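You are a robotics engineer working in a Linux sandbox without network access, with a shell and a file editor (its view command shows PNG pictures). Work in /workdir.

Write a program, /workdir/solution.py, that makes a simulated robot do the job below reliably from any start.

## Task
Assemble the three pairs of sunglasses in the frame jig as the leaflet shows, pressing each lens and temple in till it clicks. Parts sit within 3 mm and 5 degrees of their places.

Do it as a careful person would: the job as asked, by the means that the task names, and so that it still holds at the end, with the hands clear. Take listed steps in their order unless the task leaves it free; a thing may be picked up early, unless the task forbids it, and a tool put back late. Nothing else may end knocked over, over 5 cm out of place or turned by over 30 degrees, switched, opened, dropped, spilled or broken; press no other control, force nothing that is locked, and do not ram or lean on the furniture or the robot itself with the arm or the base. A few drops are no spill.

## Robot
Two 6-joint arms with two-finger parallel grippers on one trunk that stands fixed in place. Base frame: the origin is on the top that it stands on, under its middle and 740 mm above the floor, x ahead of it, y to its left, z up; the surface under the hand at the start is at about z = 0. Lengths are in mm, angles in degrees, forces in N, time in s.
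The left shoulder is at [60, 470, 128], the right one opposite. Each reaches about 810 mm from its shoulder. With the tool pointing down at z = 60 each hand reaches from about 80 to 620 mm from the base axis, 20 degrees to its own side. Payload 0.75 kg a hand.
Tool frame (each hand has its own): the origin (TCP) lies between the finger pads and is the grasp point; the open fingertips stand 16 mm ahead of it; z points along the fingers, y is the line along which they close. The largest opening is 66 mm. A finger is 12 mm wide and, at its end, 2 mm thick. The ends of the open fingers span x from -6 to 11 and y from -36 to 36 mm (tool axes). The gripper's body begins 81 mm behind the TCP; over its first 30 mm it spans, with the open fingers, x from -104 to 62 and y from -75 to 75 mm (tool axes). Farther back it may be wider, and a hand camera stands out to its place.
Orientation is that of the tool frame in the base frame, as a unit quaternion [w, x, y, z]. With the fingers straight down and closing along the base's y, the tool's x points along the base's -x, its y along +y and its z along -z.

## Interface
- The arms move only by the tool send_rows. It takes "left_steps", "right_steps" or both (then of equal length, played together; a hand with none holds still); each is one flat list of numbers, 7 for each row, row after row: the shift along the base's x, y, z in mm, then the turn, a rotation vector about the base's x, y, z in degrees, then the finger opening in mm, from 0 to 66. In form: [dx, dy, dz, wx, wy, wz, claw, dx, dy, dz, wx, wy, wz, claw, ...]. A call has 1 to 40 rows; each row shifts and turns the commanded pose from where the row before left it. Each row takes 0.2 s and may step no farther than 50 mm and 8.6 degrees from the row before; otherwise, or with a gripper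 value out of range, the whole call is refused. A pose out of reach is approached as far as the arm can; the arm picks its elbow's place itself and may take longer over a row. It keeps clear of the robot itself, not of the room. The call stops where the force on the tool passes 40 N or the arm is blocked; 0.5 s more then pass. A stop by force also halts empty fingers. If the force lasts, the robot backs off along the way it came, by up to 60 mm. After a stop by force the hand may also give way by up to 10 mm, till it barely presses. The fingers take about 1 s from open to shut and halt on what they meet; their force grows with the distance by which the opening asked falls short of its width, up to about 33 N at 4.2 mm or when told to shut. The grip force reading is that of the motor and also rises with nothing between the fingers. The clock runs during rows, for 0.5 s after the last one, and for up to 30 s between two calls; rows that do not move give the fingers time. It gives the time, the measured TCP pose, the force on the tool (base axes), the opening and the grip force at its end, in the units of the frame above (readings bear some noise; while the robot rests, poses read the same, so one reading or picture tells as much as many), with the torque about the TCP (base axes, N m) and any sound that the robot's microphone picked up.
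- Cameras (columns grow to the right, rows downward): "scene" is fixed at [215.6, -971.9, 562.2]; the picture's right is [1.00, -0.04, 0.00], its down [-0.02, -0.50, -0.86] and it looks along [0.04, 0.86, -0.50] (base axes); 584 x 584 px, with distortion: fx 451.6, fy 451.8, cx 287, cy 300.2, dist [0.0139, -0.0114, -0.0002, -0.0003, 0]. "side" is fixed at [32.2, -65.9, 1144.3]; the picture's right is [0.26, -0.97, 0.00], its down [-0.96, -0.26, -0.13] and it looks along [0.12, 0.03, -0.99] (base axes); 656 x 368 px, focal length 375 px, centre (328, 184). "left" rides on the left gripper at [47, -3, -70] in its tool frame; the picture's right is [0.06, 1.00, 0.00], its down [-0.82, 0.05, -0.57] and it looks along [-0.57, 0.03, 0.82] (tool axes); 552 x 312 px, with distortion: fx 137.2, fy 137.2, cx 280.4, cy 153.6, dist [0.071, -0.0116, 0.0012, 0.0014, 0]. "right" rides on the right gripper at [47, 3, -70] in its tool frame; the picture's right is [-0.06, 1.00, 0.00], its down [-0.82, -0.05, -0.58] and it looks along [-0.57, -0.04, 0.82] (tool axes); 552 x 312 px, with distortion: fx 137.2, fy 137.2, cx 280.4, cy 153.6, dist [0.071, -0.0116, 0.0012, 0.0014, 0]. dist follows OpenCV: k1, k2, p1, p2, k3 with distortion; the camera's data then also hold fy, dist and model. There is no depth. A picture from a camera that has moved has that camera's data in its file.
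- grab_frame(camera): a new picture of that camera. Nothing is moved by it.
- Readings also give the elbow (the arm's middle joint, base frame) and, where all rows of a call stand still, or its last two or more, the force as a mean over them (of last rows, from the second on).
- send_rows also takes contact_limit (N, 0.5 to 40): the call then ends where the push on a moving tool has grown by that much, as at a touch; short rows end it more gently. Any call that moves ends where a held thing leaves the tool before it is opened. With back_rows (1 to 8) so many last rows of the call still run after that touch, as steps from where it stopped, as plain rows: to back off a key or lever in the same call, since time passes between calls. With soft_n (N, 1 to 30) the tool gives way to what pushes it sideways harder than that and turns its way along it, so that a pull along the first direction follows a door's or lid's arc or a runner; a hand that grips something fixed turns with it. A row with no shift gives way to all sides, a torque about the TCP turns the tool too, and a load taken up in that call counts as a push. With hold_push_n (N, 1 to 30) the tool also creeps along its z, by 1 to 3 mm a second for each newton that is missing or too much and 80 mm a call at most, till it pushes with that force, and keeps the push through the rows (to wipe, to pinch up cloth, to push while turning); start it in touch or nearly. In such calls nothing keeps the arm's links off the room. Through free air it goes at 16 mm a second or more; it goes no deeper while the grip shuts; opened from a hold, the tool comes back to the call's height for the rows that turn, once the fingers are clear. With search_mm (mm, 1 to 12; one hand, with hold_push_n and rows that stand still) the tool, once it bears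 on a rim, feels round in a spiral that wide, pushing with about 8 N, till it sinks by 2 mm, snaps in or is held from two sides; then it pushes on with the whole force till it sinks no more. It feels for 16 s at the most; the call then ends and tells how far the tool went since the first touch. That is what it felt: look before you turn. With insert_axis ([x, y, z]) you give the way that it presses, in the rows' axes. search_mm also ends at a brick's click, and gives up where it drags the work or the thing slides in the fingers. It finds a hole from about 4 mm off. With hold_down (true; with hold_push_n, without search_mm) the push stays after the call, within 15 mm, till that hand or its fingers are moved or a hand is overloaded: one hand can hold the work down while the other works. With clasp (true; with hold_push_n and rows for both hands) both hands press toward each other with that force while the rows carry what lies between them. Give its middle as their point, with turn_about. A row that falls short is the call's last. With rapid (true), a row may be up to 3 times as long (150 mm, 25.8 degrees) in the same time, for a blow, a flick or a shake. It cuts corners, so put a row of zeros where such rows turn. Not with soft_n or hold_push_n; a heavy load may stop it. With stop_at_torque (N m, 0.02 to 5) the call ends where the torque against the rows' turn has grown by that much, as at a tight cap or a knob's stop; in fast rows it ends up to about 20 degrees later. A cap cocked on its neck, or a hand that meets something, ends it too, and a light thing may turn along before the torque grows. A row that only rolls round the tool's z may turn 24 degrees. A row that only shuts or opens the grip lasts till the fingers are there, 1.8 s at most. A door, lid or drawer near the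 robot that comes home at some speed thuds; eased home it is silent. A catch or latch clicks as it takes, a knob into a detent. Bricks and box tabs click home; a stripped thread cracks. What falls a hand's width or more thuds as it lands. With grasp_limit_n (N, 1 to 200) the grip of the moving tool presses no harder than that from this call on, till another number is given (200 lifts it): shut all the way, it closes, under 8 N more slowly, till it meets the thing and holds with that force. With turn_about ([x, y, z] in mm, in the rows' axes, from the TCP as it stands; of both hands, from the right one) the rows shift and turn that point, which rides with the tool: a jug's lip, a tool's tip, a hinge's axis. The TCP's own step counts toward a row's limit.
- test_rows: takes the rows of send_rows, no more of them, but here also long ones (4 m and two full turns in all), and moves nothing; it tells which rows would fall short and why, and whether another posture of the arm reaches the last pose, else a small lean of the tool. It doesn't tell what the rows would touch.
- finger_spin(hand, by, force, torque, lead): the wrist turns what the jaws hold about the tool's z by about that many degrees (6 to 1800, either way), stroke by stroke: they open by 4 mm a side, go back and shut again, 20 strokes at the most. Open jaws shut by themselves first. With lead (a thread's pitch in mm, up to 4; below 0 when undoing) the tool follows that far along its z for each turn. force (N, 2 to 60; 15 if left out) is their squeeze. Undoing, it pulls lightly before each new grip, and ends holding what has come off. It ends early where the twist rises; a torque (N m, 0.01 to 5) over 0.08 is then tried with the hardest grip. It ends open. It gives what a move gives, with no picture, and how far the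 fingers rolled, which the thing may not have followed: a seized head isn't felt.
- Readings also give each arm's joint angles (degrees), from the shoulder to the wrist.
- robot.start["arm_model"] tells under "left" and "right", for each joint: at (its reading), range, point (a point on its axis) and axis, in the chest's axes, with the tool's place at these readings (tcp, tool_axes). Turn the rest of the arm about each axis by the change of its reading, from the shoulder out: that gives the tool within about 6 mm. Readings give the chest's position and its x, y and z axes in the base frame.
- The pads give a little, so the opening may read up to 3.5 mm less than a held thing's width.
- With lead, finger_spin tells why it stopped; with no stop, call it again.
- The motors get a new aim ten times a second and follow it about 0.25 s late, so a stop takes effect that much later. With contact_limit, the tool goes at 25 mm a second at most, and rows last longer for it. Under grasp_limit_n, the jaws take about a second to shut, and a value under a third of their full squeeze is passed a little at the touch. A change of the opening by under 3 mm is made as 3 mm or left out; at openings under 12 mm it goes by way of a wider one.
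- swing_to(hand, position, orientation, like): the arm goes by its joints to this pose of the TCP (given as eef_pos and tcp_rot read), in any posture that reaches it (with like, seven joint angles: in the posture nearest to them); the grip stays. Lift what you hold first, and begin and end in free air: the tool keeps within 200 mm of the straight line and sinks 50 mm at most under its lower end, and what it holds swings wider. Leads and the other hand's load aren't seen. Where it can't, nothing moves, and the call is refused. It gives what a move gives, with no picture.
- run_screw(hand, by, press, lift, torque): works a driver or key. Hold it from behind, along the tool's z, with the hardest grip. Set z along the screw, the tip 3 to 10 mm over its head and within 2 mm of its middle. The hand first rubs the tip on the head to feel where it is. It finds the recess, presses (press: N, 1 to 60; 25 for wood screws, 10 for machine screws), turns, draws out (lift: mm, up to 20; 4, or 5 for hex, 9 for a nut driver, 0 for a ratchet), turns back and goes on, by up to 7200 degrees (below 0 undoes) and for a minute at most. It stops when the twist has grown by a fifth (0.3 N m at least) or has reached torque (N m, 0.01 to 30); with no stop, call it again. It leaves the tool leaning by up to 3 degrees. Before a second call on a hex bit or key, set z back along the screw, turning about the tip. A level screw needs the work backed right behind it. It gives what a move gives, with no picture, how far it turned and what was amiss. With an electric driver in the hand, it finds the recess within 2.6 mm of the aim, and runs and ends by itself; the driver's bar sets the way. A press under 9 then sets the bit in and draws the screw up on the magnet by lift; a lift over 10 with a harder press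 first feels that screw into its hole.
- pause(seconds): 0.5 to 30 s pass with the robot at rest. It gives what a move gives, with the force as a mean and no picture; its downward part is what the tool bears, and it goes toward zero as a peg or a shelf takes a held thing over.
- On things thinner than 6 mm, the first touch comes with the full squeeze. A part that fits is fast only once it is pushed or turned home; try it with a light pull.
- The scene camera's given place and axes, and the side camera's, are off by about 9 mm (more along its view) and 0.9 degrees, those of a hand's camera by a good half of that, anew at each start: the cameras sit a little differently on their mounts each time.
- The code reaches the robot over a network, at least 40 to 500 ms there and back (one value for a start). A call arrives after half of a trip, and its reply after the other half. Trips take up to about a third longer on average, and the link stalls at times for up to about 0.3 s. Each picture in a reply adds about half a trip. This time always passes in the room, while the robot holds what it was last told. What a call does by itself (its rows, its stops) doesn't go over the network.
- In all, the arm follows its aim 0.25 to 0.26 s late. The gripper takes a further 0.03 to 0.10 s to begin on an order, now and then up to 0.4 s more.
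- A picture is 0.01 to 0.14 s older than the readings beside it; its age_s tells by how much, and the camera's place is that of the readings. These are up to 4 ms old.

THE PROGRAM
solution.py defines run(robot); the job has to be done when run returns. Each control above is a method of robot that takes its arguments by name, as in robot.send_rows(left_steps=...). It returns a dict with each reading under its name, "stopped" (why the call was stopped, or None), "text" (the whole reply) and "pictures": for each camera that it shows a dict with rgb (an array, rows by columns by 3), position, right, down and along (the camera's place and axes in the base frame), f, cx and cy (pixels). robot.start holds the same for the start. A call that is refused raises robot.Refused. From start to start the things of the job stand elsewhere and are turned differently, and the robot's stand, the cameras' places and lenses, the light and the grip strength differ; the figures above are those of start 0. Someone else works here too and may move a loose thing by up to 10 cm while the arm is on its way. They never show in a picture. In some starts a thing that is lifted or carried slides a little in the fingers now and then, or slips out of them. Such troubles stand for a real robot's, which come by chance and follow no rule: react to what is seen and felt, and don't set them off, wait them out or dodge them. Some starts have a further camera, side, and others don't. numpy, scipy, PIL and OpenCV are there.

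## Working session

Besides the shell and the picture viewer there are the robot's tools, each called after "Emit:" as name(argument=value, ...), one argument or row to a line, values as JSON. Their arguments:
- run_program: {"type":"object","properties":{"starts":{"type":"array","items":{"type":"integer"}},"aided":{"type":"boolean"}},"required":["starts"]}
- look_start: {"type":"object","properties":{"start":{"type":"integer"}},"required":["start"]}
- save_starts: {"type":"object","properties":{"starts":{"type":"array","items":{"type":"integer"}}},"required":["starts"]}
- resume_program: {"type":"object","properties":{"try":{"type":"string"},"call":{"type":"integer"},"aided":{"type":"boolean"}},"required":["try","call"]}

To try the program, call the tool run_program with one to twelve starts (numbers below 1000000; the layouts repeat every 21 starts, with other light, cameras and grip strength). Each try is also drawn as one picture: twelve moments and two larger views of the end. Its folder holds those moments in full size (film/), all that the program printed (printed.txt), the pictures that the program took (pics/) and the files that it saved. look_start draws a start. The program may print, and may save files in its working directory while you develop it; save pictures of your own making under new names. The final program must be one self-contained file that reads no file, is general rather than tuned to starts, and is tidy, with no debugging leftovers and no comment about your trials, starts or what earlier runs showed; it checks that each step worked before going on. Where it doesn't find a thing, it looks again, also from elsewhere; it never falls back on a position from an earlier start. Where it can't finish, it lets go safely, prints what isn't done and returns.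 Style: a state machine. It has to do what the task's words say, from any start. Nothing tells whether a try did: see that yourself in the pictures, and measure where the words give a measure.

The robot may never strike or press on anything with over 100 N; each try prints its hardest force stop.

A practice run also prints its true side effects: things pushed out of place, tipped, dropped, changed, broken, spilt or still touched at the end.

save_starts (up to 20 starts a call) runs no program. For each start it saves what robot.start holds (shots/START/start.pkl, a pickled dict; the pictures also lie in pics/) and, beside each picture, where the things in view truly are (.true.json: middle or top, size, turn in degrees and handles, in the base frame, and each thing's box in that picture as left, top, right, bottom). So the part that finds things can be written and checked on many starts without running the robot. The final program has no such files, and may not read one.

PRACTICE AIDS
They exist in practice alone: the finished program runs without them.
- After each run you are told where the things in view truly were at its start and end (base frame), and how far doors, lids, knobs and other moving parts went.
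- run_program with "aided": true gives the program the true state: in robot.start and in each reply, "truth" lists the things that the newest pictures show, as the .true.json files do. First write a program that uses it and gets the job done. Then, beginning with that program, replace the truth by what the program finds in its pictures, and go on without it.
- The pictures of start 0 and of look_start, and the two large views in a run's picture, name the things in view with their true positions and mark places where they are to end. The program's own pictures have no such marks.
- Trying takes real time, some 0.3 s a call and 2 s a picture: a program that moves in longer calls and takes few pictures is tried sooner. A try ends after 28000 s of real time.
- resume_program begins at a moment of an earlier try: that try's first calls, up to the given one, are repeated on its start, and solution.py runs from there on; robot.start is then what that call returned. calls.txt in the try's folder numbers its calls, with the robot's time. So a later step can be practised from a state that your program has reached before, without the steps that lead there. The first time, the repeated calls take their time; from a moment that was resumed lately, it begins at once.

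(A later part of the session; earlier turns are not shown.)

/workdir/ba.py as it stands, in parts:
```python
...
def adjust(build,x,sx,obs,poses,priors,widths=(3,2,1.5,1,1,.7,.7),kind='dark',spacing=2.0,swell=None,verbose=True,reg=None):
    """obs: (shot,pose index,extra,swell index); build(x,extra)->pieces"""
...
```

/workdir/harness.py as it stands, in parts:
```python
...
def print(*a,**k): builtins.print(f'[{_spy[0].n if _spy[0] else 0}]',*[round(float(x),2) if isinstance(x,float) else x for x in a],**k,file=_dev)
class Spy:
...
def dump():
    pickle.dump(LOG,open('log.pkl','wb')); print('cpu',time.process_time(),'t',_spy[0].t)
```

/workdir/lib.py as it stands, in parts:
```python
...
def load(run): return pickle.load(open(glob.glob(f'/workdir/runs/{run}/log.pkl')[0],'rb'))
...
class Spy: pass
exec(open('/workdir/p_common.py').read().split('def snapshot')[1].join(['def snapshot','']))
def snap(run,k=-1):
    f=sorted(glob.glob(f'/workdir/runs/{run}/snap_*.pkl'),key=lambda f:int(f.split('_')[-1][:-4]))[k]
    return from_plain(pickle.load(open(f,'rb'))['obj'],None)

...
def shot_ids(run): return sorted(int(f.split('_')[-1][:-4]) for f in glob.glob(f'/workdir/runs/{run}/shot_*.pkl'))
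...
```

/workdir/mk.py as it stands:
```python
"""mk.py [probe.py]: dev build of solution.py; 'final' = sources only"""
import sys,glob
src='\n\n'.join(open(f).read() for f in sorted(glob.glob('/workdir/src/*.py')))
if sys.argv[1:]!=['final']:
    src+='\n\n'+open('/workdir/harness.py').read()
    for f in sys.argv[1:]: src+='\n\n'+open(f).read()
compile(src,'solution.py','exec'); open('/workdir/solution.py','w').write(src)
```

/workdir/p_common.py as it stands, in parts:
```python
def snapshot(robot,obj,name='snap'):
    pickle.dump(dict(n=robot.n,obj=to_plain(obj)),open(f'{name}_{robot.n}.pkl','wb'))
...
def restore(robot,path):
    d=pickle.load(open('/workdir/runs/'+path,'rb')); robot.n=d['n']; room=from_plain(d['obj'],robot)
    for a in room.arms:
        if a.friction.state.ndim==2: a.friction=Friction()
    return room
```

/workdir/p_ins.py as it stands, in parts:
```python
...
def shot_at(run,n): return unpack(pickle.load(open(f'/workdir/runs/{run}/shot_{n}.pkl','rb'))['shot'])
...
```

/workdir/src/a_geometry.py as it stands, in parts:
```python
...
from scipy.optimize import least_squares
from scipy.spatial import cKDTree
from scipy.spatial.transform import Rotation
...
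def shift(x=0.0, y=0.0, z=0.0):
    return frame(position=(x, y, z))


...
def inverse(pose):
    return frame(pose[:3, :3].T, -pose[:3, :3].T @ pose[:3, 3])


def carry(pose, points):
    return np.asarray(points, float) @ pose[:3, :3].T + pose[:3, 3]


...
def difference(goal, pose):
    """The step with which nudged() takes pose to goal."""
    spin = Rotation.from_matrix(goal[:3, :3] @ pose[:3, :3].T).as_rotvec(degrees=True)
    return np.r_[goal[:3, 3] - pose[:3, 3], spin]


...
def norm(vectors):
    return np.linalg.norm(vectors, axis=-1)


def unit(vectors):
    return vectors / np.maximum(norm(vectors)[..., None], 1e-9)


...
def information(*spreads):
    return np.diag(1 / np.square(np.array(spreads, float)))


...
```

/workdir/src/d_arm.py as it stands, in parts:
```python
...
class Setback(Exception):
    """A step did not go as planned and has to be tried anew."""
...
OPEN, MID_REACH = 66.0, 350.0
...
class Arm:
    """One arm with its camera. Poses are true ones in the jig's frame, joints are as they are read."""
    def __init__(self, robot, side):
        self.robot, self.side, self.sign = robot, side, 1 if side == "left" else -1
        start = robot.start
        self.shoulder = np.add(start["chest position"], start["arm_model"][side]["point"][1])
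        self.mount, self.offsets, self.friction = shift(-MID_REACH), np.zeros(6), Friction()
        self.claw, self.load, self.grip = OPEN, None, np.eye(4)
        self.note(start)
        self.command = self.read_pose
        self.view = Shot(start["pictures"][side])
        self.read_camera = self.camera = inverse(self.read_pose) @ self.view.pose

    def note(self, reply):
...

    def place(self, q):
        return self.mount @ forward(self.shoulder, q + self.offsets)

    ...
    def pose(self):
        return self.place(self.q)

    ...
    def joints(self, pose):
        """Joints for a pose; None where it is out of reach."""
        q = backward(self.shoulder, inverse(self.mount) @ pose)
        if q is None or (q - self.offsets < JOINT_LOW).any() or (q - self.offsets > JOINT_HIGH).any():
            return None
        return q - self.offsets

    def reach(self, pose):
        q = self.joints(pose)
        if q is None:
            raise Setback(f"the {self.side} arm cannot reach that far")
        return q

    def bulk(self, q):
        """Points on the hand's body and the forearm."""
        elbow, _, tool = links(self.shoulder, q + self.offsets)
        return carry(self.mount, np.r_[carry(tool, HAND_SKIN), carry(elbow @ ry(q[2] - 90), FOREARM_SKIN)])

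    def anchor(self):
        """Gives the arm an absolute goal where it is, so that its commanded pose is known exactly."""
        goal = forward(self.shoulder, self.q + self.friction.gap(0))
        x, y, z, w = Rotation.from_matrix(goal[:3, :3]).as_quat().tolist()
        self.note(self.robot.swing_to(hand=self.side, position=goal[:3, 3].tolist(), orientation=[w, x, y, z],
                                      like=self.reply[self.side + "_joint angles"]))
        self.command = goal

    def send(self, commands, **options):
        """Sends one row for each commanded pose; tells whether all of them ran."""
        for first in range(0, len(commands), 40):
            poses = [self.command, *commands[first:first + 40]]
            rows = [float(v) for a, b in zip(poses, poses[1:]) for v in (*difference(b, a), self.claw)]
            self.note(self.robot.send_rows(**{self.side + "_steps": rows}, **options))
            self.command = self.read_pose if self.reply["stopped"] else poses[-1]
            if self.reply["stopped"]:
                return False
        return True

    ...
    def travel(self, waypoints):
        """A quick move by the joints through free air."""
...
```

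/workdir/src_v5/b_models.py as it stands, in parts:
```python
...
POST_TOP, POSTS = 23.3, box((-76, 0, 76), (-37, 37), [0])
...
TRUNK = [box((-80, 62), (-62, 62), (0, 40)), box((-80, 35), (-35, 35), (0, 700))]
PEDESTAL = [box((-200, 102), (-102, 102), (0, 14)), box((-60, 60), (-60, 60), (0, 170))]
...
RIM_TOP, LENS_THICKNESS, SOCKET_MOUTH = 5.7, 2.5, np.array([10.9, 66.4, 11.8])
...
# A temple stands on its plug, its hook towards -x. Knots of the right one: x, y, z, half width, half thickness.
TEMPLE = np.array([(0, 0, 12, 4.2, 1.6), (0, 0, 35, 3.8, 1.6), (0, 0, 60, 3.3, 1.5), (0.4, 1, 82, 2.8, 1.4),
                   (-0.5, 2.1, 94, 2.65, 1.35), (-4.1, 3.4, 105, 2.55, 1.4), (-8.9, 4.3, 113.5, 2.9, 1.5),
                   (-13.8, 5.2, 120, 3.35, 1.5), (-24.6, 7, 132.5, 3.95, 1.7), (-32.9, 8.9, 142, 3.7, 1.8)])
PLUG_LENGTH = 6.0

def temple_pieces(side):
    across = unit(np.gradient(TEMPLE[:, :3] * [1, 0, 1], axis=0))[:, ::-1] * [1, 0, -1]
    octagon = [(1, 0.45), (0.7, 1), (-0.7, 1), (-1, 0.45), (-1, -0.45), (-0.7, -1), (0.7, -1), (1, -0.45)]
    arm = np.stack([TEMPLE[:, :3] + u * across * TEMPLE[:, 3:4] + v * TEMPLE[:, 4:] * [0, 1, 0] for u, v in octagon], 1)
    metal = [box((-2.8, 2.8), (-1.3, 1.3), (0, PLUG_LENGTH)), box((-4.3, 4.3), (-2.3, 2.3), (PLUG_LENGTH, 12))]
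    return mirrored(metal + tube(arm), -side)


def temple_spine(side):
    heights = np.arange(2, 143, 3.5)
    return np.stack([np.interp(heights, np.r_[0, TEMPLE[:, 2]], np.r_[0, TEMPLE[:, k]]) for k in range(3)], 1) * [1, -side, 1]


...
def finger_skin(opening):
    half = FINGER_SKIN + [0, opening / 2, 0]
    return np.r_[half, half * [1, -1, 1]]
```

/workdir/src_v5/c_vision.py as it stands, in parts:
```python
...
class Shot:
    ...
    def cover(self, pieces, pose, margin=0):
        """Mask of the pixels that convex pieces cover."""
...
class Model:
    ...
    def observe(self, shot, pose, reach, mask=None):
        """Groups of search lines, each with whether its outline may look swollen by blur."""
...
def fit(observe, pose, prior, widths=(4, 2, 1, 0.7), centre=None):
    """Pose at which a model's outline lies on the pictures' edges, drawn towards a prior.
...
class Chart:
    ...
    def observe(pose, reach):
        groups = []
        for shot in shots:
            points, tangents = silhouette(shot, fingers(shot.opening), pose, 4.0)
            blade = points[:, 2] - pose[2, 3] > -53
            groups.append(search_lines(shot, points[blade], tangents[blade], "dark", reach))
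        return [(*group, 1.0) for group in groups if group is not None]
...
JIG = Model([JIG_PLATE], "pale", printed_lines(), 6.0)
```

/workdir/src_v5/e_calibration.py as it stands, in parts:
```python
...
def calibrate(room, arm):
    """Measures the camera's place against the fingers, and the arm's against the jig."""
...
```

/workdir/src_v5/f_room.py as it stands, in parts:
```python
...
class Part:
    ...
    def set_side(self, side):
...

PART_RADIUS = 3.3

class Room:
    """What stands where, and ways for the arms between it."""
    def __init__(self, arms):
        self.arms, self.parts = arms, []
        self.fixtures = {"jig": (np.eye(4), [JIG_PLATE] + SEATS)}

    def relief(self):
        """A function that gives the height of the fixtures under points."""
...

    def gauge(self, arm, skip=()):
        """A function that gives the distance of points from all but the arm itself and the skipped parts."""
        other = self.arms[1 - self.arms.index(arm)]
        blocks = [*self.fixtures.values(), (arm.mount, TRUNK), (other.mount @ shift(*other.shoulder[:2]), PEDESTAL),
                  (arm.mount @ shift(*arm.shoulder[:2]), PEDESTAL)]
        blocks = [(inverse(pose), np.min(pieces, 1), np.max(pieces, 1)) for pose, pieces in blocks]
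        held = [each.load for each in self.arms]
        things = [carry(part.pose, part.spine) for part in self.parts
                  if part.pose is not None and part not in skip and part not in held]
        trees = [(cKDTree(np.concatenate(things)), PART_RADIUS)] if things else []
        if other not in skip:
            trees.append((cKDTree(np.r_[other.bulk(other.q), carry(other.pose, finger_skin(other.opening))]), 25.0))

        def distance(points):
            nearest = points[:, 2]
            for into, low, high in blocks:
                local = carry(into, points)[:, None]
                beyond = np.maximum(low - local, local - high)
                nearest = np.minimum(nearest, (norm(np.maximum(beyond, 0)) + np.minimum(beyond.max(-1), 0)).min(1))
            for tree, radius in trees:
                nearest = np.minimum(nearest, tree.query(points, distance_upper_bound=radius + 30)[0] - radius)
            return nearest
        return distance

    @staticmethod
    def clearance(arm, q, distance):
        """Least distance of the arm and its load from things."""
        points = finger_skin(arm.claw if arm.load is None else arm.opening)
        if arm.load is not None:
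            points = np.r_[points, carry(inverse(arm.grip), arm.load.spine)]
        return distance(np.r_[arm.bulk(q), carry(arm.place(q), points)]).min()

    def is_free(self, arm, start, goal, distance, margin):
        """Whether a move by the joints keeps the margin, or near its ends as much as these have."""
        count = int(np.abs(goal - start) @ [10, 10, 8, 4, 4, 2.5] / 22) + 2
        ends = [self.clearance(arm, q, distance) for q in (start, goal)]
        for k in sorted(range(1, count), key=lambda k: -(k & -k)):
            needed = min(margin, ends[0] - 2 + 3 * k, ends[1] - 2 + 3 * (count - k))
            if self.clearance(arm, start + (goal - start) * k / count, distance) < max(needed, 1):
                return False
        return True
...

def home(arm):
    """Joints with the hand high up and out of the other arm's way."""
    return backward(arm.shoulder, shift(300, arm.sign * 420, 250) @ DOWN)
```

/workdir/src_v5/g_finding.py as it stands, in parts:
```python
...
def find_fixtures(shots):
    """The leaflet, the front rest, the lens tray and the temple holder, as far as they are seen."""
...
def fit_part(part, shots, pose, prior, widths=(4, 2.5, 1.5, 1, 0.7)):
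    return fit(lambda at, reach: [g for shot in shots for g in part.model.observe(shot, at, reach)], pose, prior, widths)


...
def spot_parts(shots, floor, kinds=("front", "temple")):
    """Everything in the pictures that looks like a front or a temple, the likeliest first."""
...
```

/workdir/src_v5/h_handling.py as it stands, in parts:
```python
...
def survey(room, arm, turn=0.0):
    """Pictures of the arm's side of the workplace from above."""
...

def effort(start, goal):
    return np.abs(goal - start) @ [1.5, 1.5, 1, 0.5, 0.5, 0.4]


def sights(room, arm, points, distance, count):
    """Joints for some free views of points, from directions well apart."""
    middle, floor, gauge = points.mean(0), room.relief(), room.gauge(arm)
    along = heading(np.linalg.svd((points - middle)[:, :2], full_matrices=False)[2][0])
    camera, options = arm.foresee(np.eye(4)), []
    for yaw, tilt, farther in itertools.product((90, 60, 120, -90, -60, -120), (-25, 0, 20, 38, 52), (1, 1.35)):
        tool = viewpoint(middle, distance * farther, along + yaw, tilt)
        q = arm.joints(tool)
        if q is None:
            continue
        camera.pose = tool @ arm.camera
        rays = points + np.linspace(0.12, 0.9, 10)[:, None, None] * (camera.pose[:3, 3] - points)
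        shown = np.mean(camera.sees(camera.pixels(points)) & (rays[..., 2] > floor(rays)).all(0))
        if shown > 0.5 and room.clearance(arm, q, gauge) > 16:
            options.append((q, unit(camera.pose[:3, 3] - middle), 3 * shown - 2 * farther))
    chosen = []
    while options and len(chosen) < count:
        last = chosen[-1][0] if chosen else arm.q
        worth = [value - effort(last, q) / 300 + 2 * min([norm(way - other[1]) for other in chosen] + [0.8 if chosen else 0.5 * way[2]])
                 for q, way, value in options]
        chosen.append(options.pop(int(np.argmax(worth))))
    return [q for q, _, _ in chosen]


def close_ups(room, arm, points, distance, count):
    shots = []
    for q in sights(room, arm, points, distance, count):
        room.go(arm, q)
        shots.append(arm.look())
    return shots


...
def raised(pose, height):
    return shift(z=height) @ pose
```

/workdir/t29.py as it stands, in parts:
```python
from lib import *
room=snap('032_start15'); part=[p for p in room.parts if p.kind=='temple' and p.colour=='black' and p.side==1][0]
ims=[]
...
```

View /workdir/v/a.png

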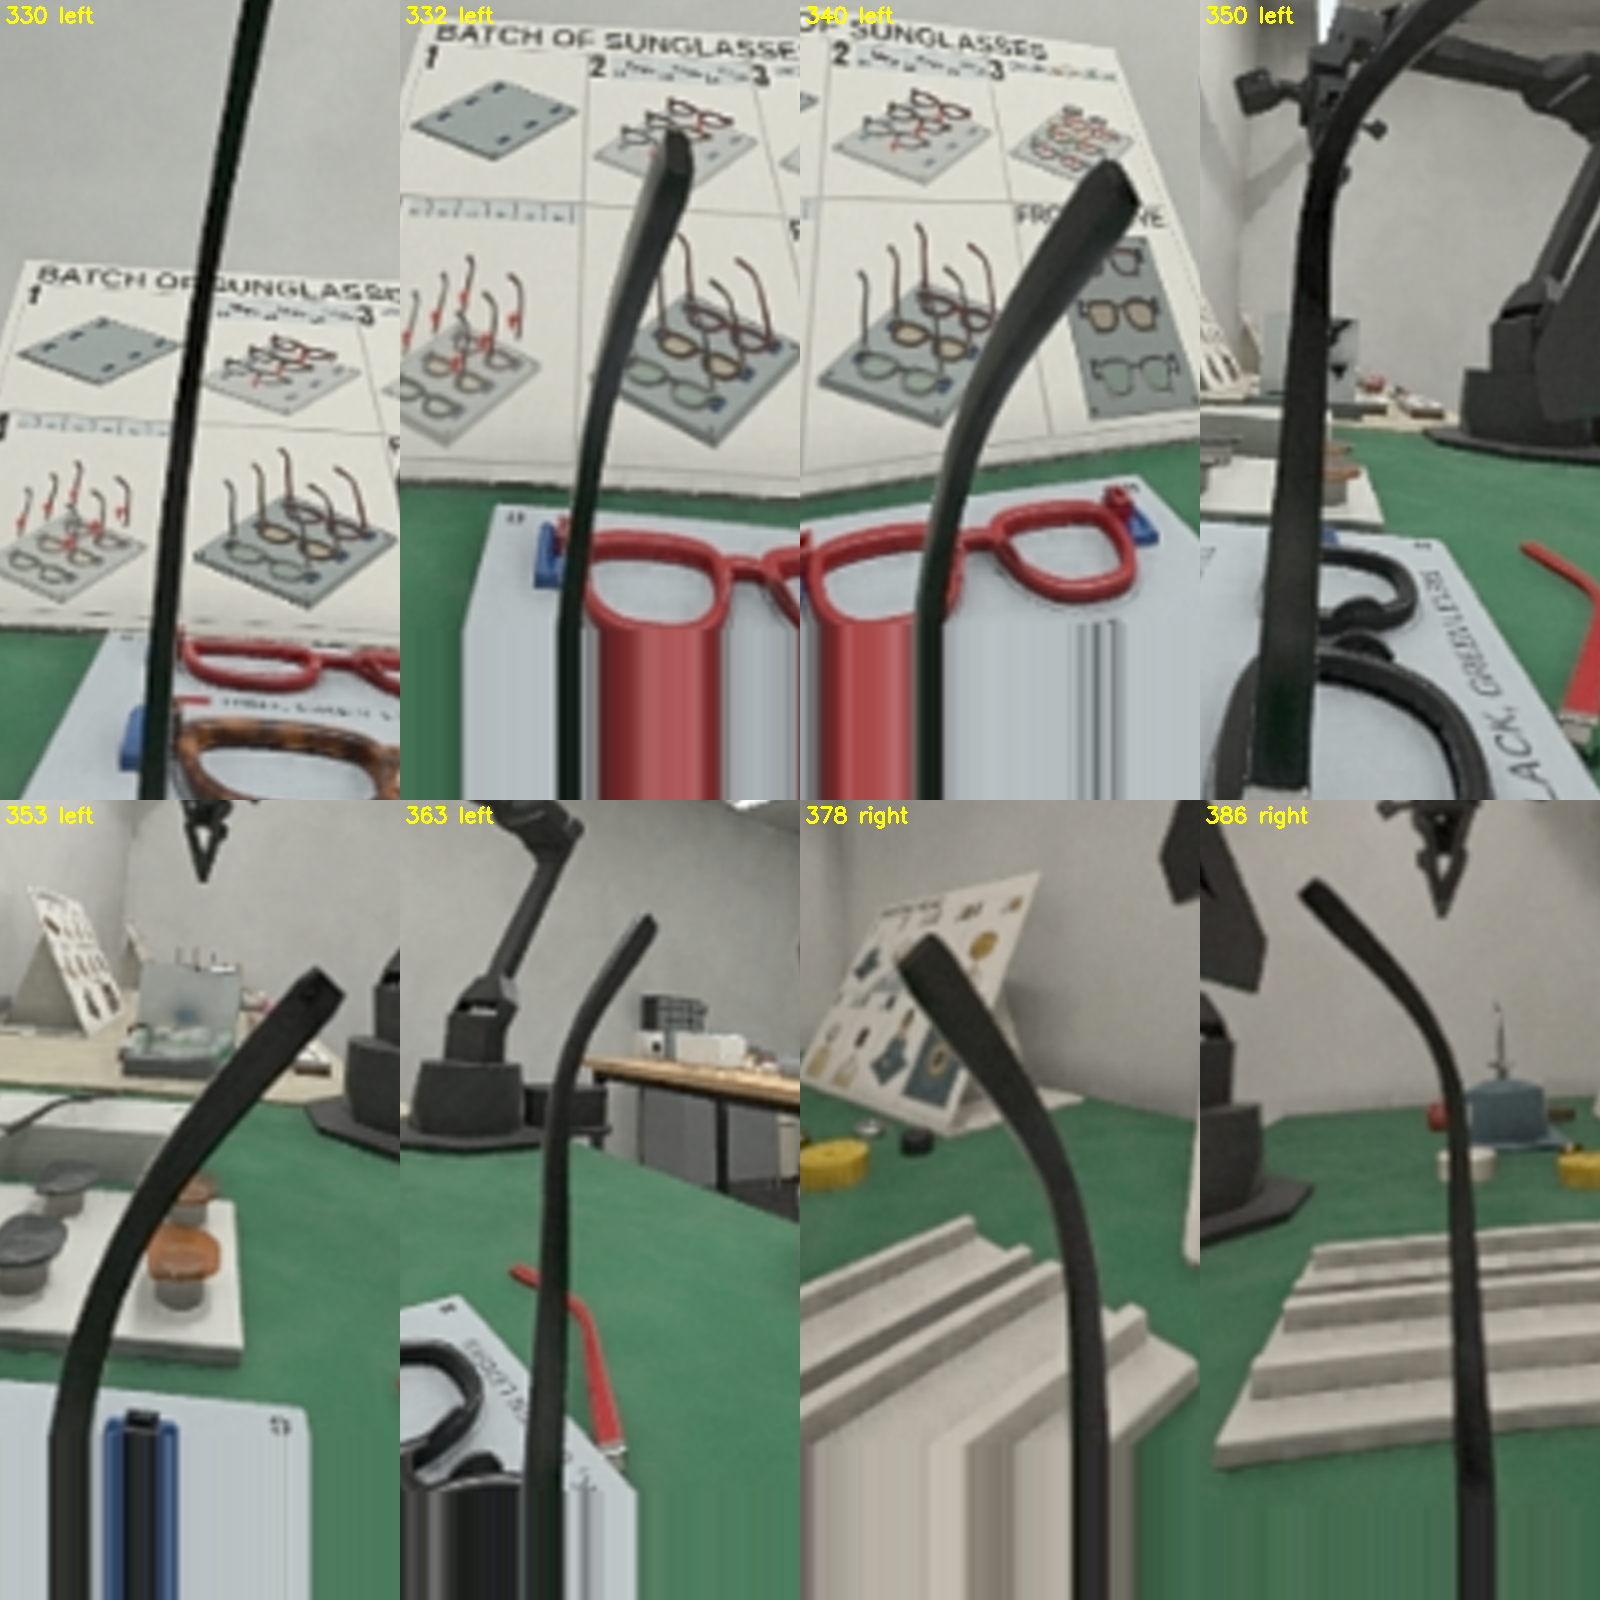

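```bash
cd /workdir && cat > m_temple2.py <<'E'
from ba import *
run='032_start15'
room=snap(run); part=[p for p in room.parts if p.kind=='temple' and p.colour=='black' and p.side==1][0]; fronts=room.parts[:3]
S=[shot_at(run,n) for n in shot_ids(run)]
# common poses of fronts, then per shot camera corrections
def scene_fit(s):
    b=copy.copy(s); b.free=s.free&(1-s.cover(part.model.pieces,part.pose,4)); j=copy.copy(b); j.free=b.free.copy()
    for f in fronts: j.free&=1-s.cover(f.model.pieces,f.pose,1)
    g=fit(lambda T,r:JIG.observe(j,T,r)+[g for f in fronts for g in f.model.observe(b,T@f.pose,r)],np.eye(4),information(1.5,1.5,1.5,.3,.3,.3),(2,1,.7))
    s.pose=inverse(g.pose)@s.pose; return g
for it in range(2):
    for f in fronts:
        g=fit_part(f,S,f.pose,information(2,2,.3,.1,.1,1),(2,1,.7)); f.pose=g.pose; print(f,g.score,difference(g.pose,np.eye(4)))
    for s in S:
        g=scene_fit(s)
        if it==0: print(s.n,round(g.score,2),g.count,difference(g.pose,np.eye(4)))
Z=np.array([12,35,55,72,85,94,102,110,118,126,134,143.]); n=len(Z)
K0=np.stack([np.interp(Z,TEMPLE[:,2],TEMPLE[:,k]) for k in range(5)],1); K0[:,2]=Z; K0[-1,0]-=1
def build(x,hand=-1):
    k=x[:5*n].reshape(n,5); c=k[:,:3]; t=unit(np.gradient(c*[1,0,1],axis=0)); w=t[:,::-1]*[1,0,-1]
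    ca,cb=x[5*n:5*n+2]
    sec=[(1,cb),(ca,1),(-ca,1),(-1,cb),(-1,-cb),(-ca,-1),(ca,-1),(1,-cb)]
    loops=np.stack([c+w*(u*k[:,3:4])+np.array([0,1,0])*(v*k[:,4:5]) for u,v in sec],1)
    return [p*[1,hand,1] for p in [np.r_[a,b] for a,b in zip(loops,loops[1:])]]
x0=np.r_[K0.ravel(),.7,.45]
sx=np.r_[np.array([(.5,.5,.01,.6,.6)]+[(1.5,2,.01,.6,.6)]*(n-2)+[(2.5,3,2.5,.6,.6)]).ravel(),.15,.15]
P=fronts[[f.colour for f in fronts].index('black')].pose@shift(SOCKET_MOUTH[0],SOCKET_MOUTH[1],SOCKET_MOUTH[2]-6); print(difference(P,part.pose))
obs=[(s,i,-1,int(s.side=='left')) for i,s in enumerate(S)]
x,Q,sd=adjust(build,x0,sx,obs,[P]*len(S),[information(.25,.25,.25,.12,.12,.12)]*len(S),widths=(5,4,3,2,1.5,1,.7,.5),swell=.1)
print(x[:5*n].reshape(n,5),x[5*n:]); print(np.array([difference(a,P) for a in Q]).std(0))
c=np.concatenate(build(x)); print(c.min(0),c.max(0)); pickle.dump(x,open('temple2.pkl','wb'))
E
python m_temple2.py
```

```text
black pair's front 0.7574014226715705 [-81.06   0.66  11.33  -0.    -0.03  -0.14]
red pair's front 0.8971925980063495 [80.    0.27 10.95  0.13  0.11  0.13]
brown pair's front 0.8928573204436929 [-0.92  0.56 11.27  0.03  0.65  0.22]
330 0.92 471 [-1.46  0.36  0.44 -0.01  0.52 -0.  ]
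332 0.94 119 [ 0.88 -0.68 -0.26 -0.14  0.23  0.05]
334 0.95 253 [-1.07  0.03  0.51 -0.02  0.39  0.07]
336 0.94 423 [-0.11  0.87  0.93  0.41  0.38 -0.  ]
338 0.89 495 [-0.63 -0.05 -0.27  0.16  0.24 -0.01]
340 0.96 151 [ 0.48 -1.11 -0.   -0.1   0.42  0.03]
342 0.93 290 [-0.25 -0.51 -0.41  0.07  0.28  0.06]
344 0.93 470 [0.07 0.88 0.71 0.41 0.29 0.02]
346 0.92 327 [-0.5  -0.38 -0.29  0.11  0.11  0.03]
348 0.95 491 [ 0.23  0.98  1.48  0.42  0.44 -0.1 ]
350 0.92 748 [ 0.03  0.48  0.12  0.11 -0.17  0.09]
353 0.97 45 [ 0.15 -0.04 -0.58  0.37  0.03 -0.  ]
355 0.92 367 [-0.08  0.51  0.18  0.34  0.15 -0.25]
357 0.96 560 [ 0.53 -0.01  0.36  0.03 -0.08  0.03]
359 0.86 548 [-0.28  0.5   0.17  0.1  -0.18 -0.11]
361 1.0 16 [ 0.06  1.21 -1.88  0.12 -0.16 -0.1 ]
363 0.92 198 [-0.42 -0.42 -0.92  0.54  0.08 -0.1 ]
365 0.93 422 [ 0.04  0.68  1.5   0.46  0.24 -0.14]
367 0.91 501 [-0.47  0.35  0.17 -0.16  0.35  0.15]
369 0.95 443 [-0.02  0.71  0.41  0.56  0.37  0.09]
372 0.92 677 [-1.28  0.08  0.69  0.5   0.25  0.22]
374 0.93 668 [-0.88 -0.21  0.36  0.07  0.16  0.08]
376 0.9 566 [-1.48 -0.19  0.82 -0.11  0.25  0.24]
378 0.93 11 [ 0.17  0.22  0.71  0.08 -0.04 -0.  ]
380 0.87 191 [0.27 1.39 0.15 0.04 0.23 0.15]
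382 0.96 367 [-1.8  -0.45  1.9   0.24  0.59  0.13]
384 0.88 227 [-0.92 -0.3   1.15 -0.21  0.31  0.54]
386 0.0 0 [0. 0. 0. 0. 0. 0.]
388 0.77 72 [-0.83  0.47  0.66  0.08 -0.01 -0.06]
390 0.93 66 [-1.4  -1.43  0.71  0.04  0.03  0.16]
392 1.0 10 [ 0.   -0.19 -0.27 -0.02 -0.01  0.01]
black pair's front 0.8399564646089513 [-81.03   0.62  11.33   0.01   0.03  -0.09]
red pair's front 0.9204937304982374 [79.88  0.21 10.99  0.09  0.14  0.27]
brown pair's front 0.91523685864264 [-0.87  0.42 11.24  0.01  0.4   0.23]
[ 0.45 -1.04 -0.06  0.09 -0.16 -0.04]
5 score 0.997 mad 0.628 swell [-0.05  0.06]
4 score 0.998 mad 0.485 swell [-0.06  0.05]
3 score 0.997 mad 0.363 swell [-0.06  0.03]
2 score 0.993 mad 0.27 swell [-0.08  0.01]
1.5 score 0.989 mad 0.232 swell [-0.1  -0.01]
1 score 0.976 mad 0.202 swell [-0.13 -0.04]
0.7 score 0.956 mad 0.177 swell [-0.19 -0.1 ]
0.5 score 0.927 mad 0.156 swell [-0.23 -0.14]
[[ -0.5    0.19  11.99   3.87   1.95]
 [ -0.44   0.14  35.     3.83   1.77]
 [ -0.66   0.51  55.     3.31   1.76]
 [ -0.68   1.22  72.     2.93   1.7 ]
 [ -0.46   2.08  85.     2.69   1.69]
 [ -1.09   2.91  94.     2.55   1.58]
 [ -3.05   3.79 102.     2.45   1.65]
 [ -6.46   4.82 110.     2.44   1.7 ]
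 [-11.56   5.99 118.     2.78   1.77]
 [-18.06   7.25 126.     3.18   1.82]
 [-25.15   8.81 134.     3.69   1.91]
 [-34.89  11.07 144.83   3.63   1.69]] [0.78 0.73]
[0.45 0.39 0.42 0.21 0.14 0.07]
[-37.59 -12.76  11.98] [  3.38   1.76 147.26]
```

```bash
cd /workdir && cp -r src src_v6 && python - <<'E'
p='src/b_models.py'; s=open(p).read()
old=s[s.index("TEMPLE = np.array"):s.index("PLUG_LENGTH = 6.0")]
new='''TEMPLE = np.array([(0, 0, 12, 4.1, 1.8), (0, 0.15, 35, 3.75, 1.7), (0, 0.6, 55, 3.3, 1.65), (0, 1.3, 72, 2.9, 1.6),
                   (0, 2.15, 85, 2.6, 1.55), (-0.6, 2.95, 94, 2.45, 1.5), (-2.55, 3.8, 102, 2.4, 1.55),
                   (-5.95, 4.8, 110, 2.4, 1.6), (-11.05, 6, 118, 2.7, 1.65), (-17.55, 7.25, 126, 3.1, 1.7),
                   (-24.65, 8.8, 134, 3.6, 1.8), (-34.4, 11.05, 144.8, 3.55, 1.6)])
'''
s=s.replace(old,new).replace("[(1, 0.45), (0.7, 1), (-0.7, 1), (-1, 0.45), (-1, -0.45), (-0.7, -1), (0.7, -1), (1, -0.45)]","[(1, 0.7), (0.78, 1), (-0.78, 1), (-1, 0.7), (-1, -0.7), (-0.78, -1), (0.78, -1), (1, -0.7)]")
s=s.replace("heights = np.arange(2, 143, 3.5)","heights = np.arange(2, 145, 3.5)")
open(p,'w').write(s)
p='src/a_geometry.py'; s=open(p).read()
s=s.replace("from scipy.spatial import cKDTree","from scipy.sparse.csgraph import dijkstra\nfrom scipy.spatial import cKDTree"); open(p,'w').write(s)
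p='src/f_room.py'; s=open(p).read()
old=s[s.index("    def gauge"):s.index("def home(arm)")]
new='''    def gauge(self, arm, skip=()):
        """A function that gives the distance of points, up to a limit, from all but the arm and the skipped things."""
        other = arm.other
        blocks = [*self.fixtures.values(), (arm.mount, TRUNK), (other.mount @ shift(*other.shoulder[:2]), PEDESTAL),
                  (arm.mount @ shift(*arm.shoulder[:2]), PEDESTAL)]
        blocks = [(inverse(pose), np.min(pieces, 1), np.max(pieces, 1)) for pose, pieces in blocks]
        things = [carry(part.pose, part.spine) for part in self.parts
                  if part.pose is not None and part not in skip and part not in (arm.load, other.load)]
        trees = [(cKDTree(np.concatenate(things)), PART_RADIUS)] if things else []
        if other not in skip:
            trees.append((cKDTree(other.body(other.q)), ARM_RADIUS))

        def distance(points):
            nearest = np.minimum(points[:, 2], FAR)
            for into, low, high in blocks:
                local = carry(into, points)
                near = ((local > low.min(0) - FAR) & (local < high.max(0) + FAR)).all(1)
                if near.any():
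                    beyond = np.maximum(low - local[near, None], local[near, None] - high)
                    gaps = norm(np.maximum(beyond, 0)) + np.minimum(beyond.max(-1), 0)
                    nearest[near] = np.minimum(nearest[near], gaps.min(1))
            for tree, radius in trees:
                nearest = np.minimum(nearest, tree.query(points, distance_upper_bound=radius + FAR)[0] - radius)
            return nearest
        return distance

    @staticmethod
    def is_free(arm, start, goal, distance, margin):
        """Whether a move by the joints keeps the margin, or near its ends as much as these have."""
        bodies = [arm.body(q) for q in np.linspace(start, goal, 4)]
        length = 3 * norm(np.diff(bodies, axis=0)).max()
        count, ends = int(length / margin) + 2, [distance(bodies[0]).min(), distance(bodies[-1]).min()]
        for k in sorted(range(1, count), key=lambda k: -(k & -k)):
            way = length * k / count
            needed = min(margin, ends[0] - 2 + 0.15 * way, ends[1] - 2 + 0.15 * (length - way))
            if distance(arm.body(start + (goal - start) * k / count)).min() < max(needed, 1):
                return False
        return True

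    @staticmethod
    def escapes(arm, q):
        """Joints with the tool higher, drawn back, or drawn in towards the shoulder."""
        pose, up = arm.place(q), np.array([0, 0, 1.0])
        inward, back = unit((carry(arm.mount, arm.shoulder) - pose[:3, 3]) * [1, 1, 0]), -pose[:3, 2]
        moves = [height * up for height in (35, 80, 150)] + [60 * back, 130 * back, 90 * inward + 50 * up, 60 * inward + 170 * up]
        reached = [arm.joints(shift(*move) @ pose) for move in moves]
        return [each for each in reached if each is not None] + [q - [0, angle, 0, 0, 0, 0] for angle in (5, 12, 24)]

    def route(self, arm, goal, skip=()):
        """Waypoints of a free way to the goal's joints."""
        distance = self.gauge(arm, skip)
        spare = [home(arm), *self.escapes(arm, arm.q), *self.escapes(arm, goal)]
        for margin in (20, 10):
            stops = np.array([arm.q, goal] + [q for q in spare if distance(arm.body(q)).min() > margin])
            costs, free = effort(stops[:, None], stops) + 8, set()
            while True:
                total, previous = dijkstra(costs, indices=1, return_predecessors=True)
                if np.isinf(total[0]):
                    break
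                path = [0]
                while path[-1] != 1:
                    path.append(previous[path[-1]])
                for a, b in zip(path, path[1:]):
                    if (a, b) not in free and not self.is_free(arm, stops[a], stops[b], distance, margin):
                        costs[a, b] = costs[b, a] = 0
                        break
                    free.add((a, b))
                else:
                    return list(stops[path[1:]])
        raise Setback(f"the {arm.side} arm finds no free way")

    def go(self, arm, goal, skip=()):
        arm.travel(self.route(arm, arm.reach(goal) if goal.ndim == 2 else goal, skip))

    def park(self, arm):
        if np.abs(arm.q - home(arm)).max() > 5:
            self.go(arm, home(arm))
            arm.anchor()


def effort(start, goal):
    return np.abs(goal - start) @ [1.5, 1.5, 1, 0.5, 0.5, 0.4]


'''
s=s.replace(old,new).replace("PART_RADIUS = 3.3","PART_RADIUS, ARM_RADIUS, FAR = 3.3, 9.0, 30.0")
open(p,'w').write(s)
p='src/h_handling.py'; s=open(p).read()
s=s.replace('''def effort(start, goal):
    return np.abs(goal - start) @ [1.5, 1.5, 1, 0.5, 0.5, 0.4]


''','').replace("room.clearance(arm, q, gauge) > 16","gauge(arm.body(q)).min() > 16"); open(p,'w').write(s)
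p='src/d_arm.py'; s=open(p).read()
s=s.replace('''    def anchor(self):''','''    def body(self, q):
        """Points on the forearm, the hand, its fingers and its load."""
        points = finger_skin(self.claw if self.load is None else self.opening)
        if self.load is not None:
            points = np.r_[points, carry(inverse(self.grip), self.load.spine)]
        return np.r_[self.bulk(q), carry(self.place(q), points)]

    def anchor(self):''')
s=s.replace('''        self.note(self.robot.swing_to(hand=self.side, position=goal[:3, 3].tolist(), orientation=[w, x, y, z],
                                      like=self.reply[self.side + "_joint angles"]))
        self.command = goal
''','''        try:
            self.hear(self.robot.swing_to(hand=self.side, position=goal[:3, 3].tolist(), orientation=[w, x, y, z],
                                          like=self.reply[self.side + "_joint angles"]))
            self.command = self.read_pose if self.reply["stopped"] else goal
        except self.robot.Refused:
            pass
''')
s=s.replace('''            self.note(self.robot.send_rows(''','''            self.hear(self.robot.send_rows(''')
s=s.replace('''    def place(self, q):''','''    def hear(self, reply):
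        self.note(reply)
        self.other.note(reply)

    def place(self, q):''')
s=s.replace("self.claw, self.load, self.grip = OPEN, None, np.eye(4)","self.claw, self.load, self.grip, self.other = OPEN, None, np.eye(4), None")
open(p,'w').write(s)
p='src/f_room.py'; s=open(p).read()
s=s.replace('''        self.arms, self.parts = arms, []
''','''        self.arms, self.parts = arms, []
        arms[0].other, arms[1].other = arms[1], arms[0]
'''); open(p,'w').write(s)
p='p_common.py'; s=open(p).read()
s=s.replace("    return room\n","    room.arms[0].other,room.arms[1].other=room.arms[::-1]\n    for p in room.parts: p.set_side(p.side)\n    return room\n"); open(p,'w').write(s)
E
cat > t30.py <<'E'
from lib import *
from scipy.spatial import ConvexHull
for side in (-1,1):
  pcs=temple_pieces(side); P=np.concatenate(pcs); com=np.average(temple_spine(side),0,weights=np.interp(temple_spine(side)[:,2],TEMPLE[:,2],TEMPLE[:,3]))
  H=ConvexHull(P)
  for eq,sim in zip(H.equations,H.simplices):
    n=eq[:3]; d=-(com@n+eq[3]); foot=com+d*n; A=np.r_[P[sim].T,np.ones((1,3))]; w=np.linalg.lstsq(A,np.r_[foot,1],rcond=None)[0]
    if (w>-.02).all() and abs(n[1])>.5:
        h=-(temple_spine(side)@n+eq[3]); print('side',side,'down',n,'roll',np.degrees(np.arctan(n[0]/n[1])).round(1),'heights',h[::4])
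E
python t30.py
```

```text
side -1 down [-0.18 -0.98  0.05] roll 10.3 heights [3.96 3.34 2.77 2.35 2.06 1.98 2.23 2.55 2.53 2.14 2.03]
side -1 down [ 0.19  0.98 -0.02] roll 10.9 heights [2.98 3.28 3.52 3.62 3.59 3.35 2.77 2.15 1.93 2.11 2.04]
side 1 down [-0.18  0.98  0.05] roll -10.3 heights [3.96 3.34 2.77 2.35 2.06 1.98 2.23 2.55 2.53 2.14 2.03]
side 1 down [ 0.19 -0.98 -0.02] roll -10.9 heights [2.98 3.28 3.52 3.62 3.59 3.35 2.77 2.15 1.93 2.11 2.04]
```

```bash
cd /workdir && cat > p10.py <<'E'
def run(robot):
  robot=Spy(robot)
  try:
    L,R=Arm(robot,'left'),Arm(robot,'right'); room=Room([L,R])
    for a in (R,L):
        a.anchor()
        if a.pose[2,3]<200: a.travel([a.reach(raised(a.pose,200-a.pose[2,3]))])
    room.park(R); calibrate(room,L); shots=survey(room,L); room.park(L); R.mount=L.mount; calibrate(room,R); shots+=survey(room,R)
    print('survey',[s.n for s in shots],time.process_time())
    room.fixtures.update(find_fixtures(shots)); P=spot_parts(shots,room.relief()); print('cpu',time.process_time())
    P=[p for p in P if p.pose[1,3]>-570]
    for p in P: print('cand',p.kind,p.pose[:3,3],p.score,p.dark,np.median(p.tints,0))
    room.parts=sorted([p for p in P if p.kind=='front'],key=lambda p:-p.score*p.dark)[:3]+sorted([p for p in P if p.kind=='temple'],key=lambda p:-p.score)[:6]
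    snapshot(robot,room)
    for arm in (R,L):
        for k,p in sorted(enumerate(room.parts),key=lambda kp:kp[1].pose[1,3]):
            if (p.kind=='temple' or p.pose[1,3]<-30)==(arm is R):
                try: print('part',k,[s.n for s in close_ups(room,arm,carry(p.pose,p.spine),115 if p.kind=='temple' else 130,4 if p.kind=='temple' else 2)])
                except Setback as e: print('setback',k,e)
        if arm is R:
            print('tray',[s.n for s in close_ups(room,R,carry(room.fixtures['tray'][0],POSTS+[0,0,24]),170,2)])
        room.park(arm)
    snapshot(robot,room)
  except Exception: print(traceback.format_exc())
  finally: dump()
E
python mk.py p_common.py p10.py
```

```text
(no output)
```

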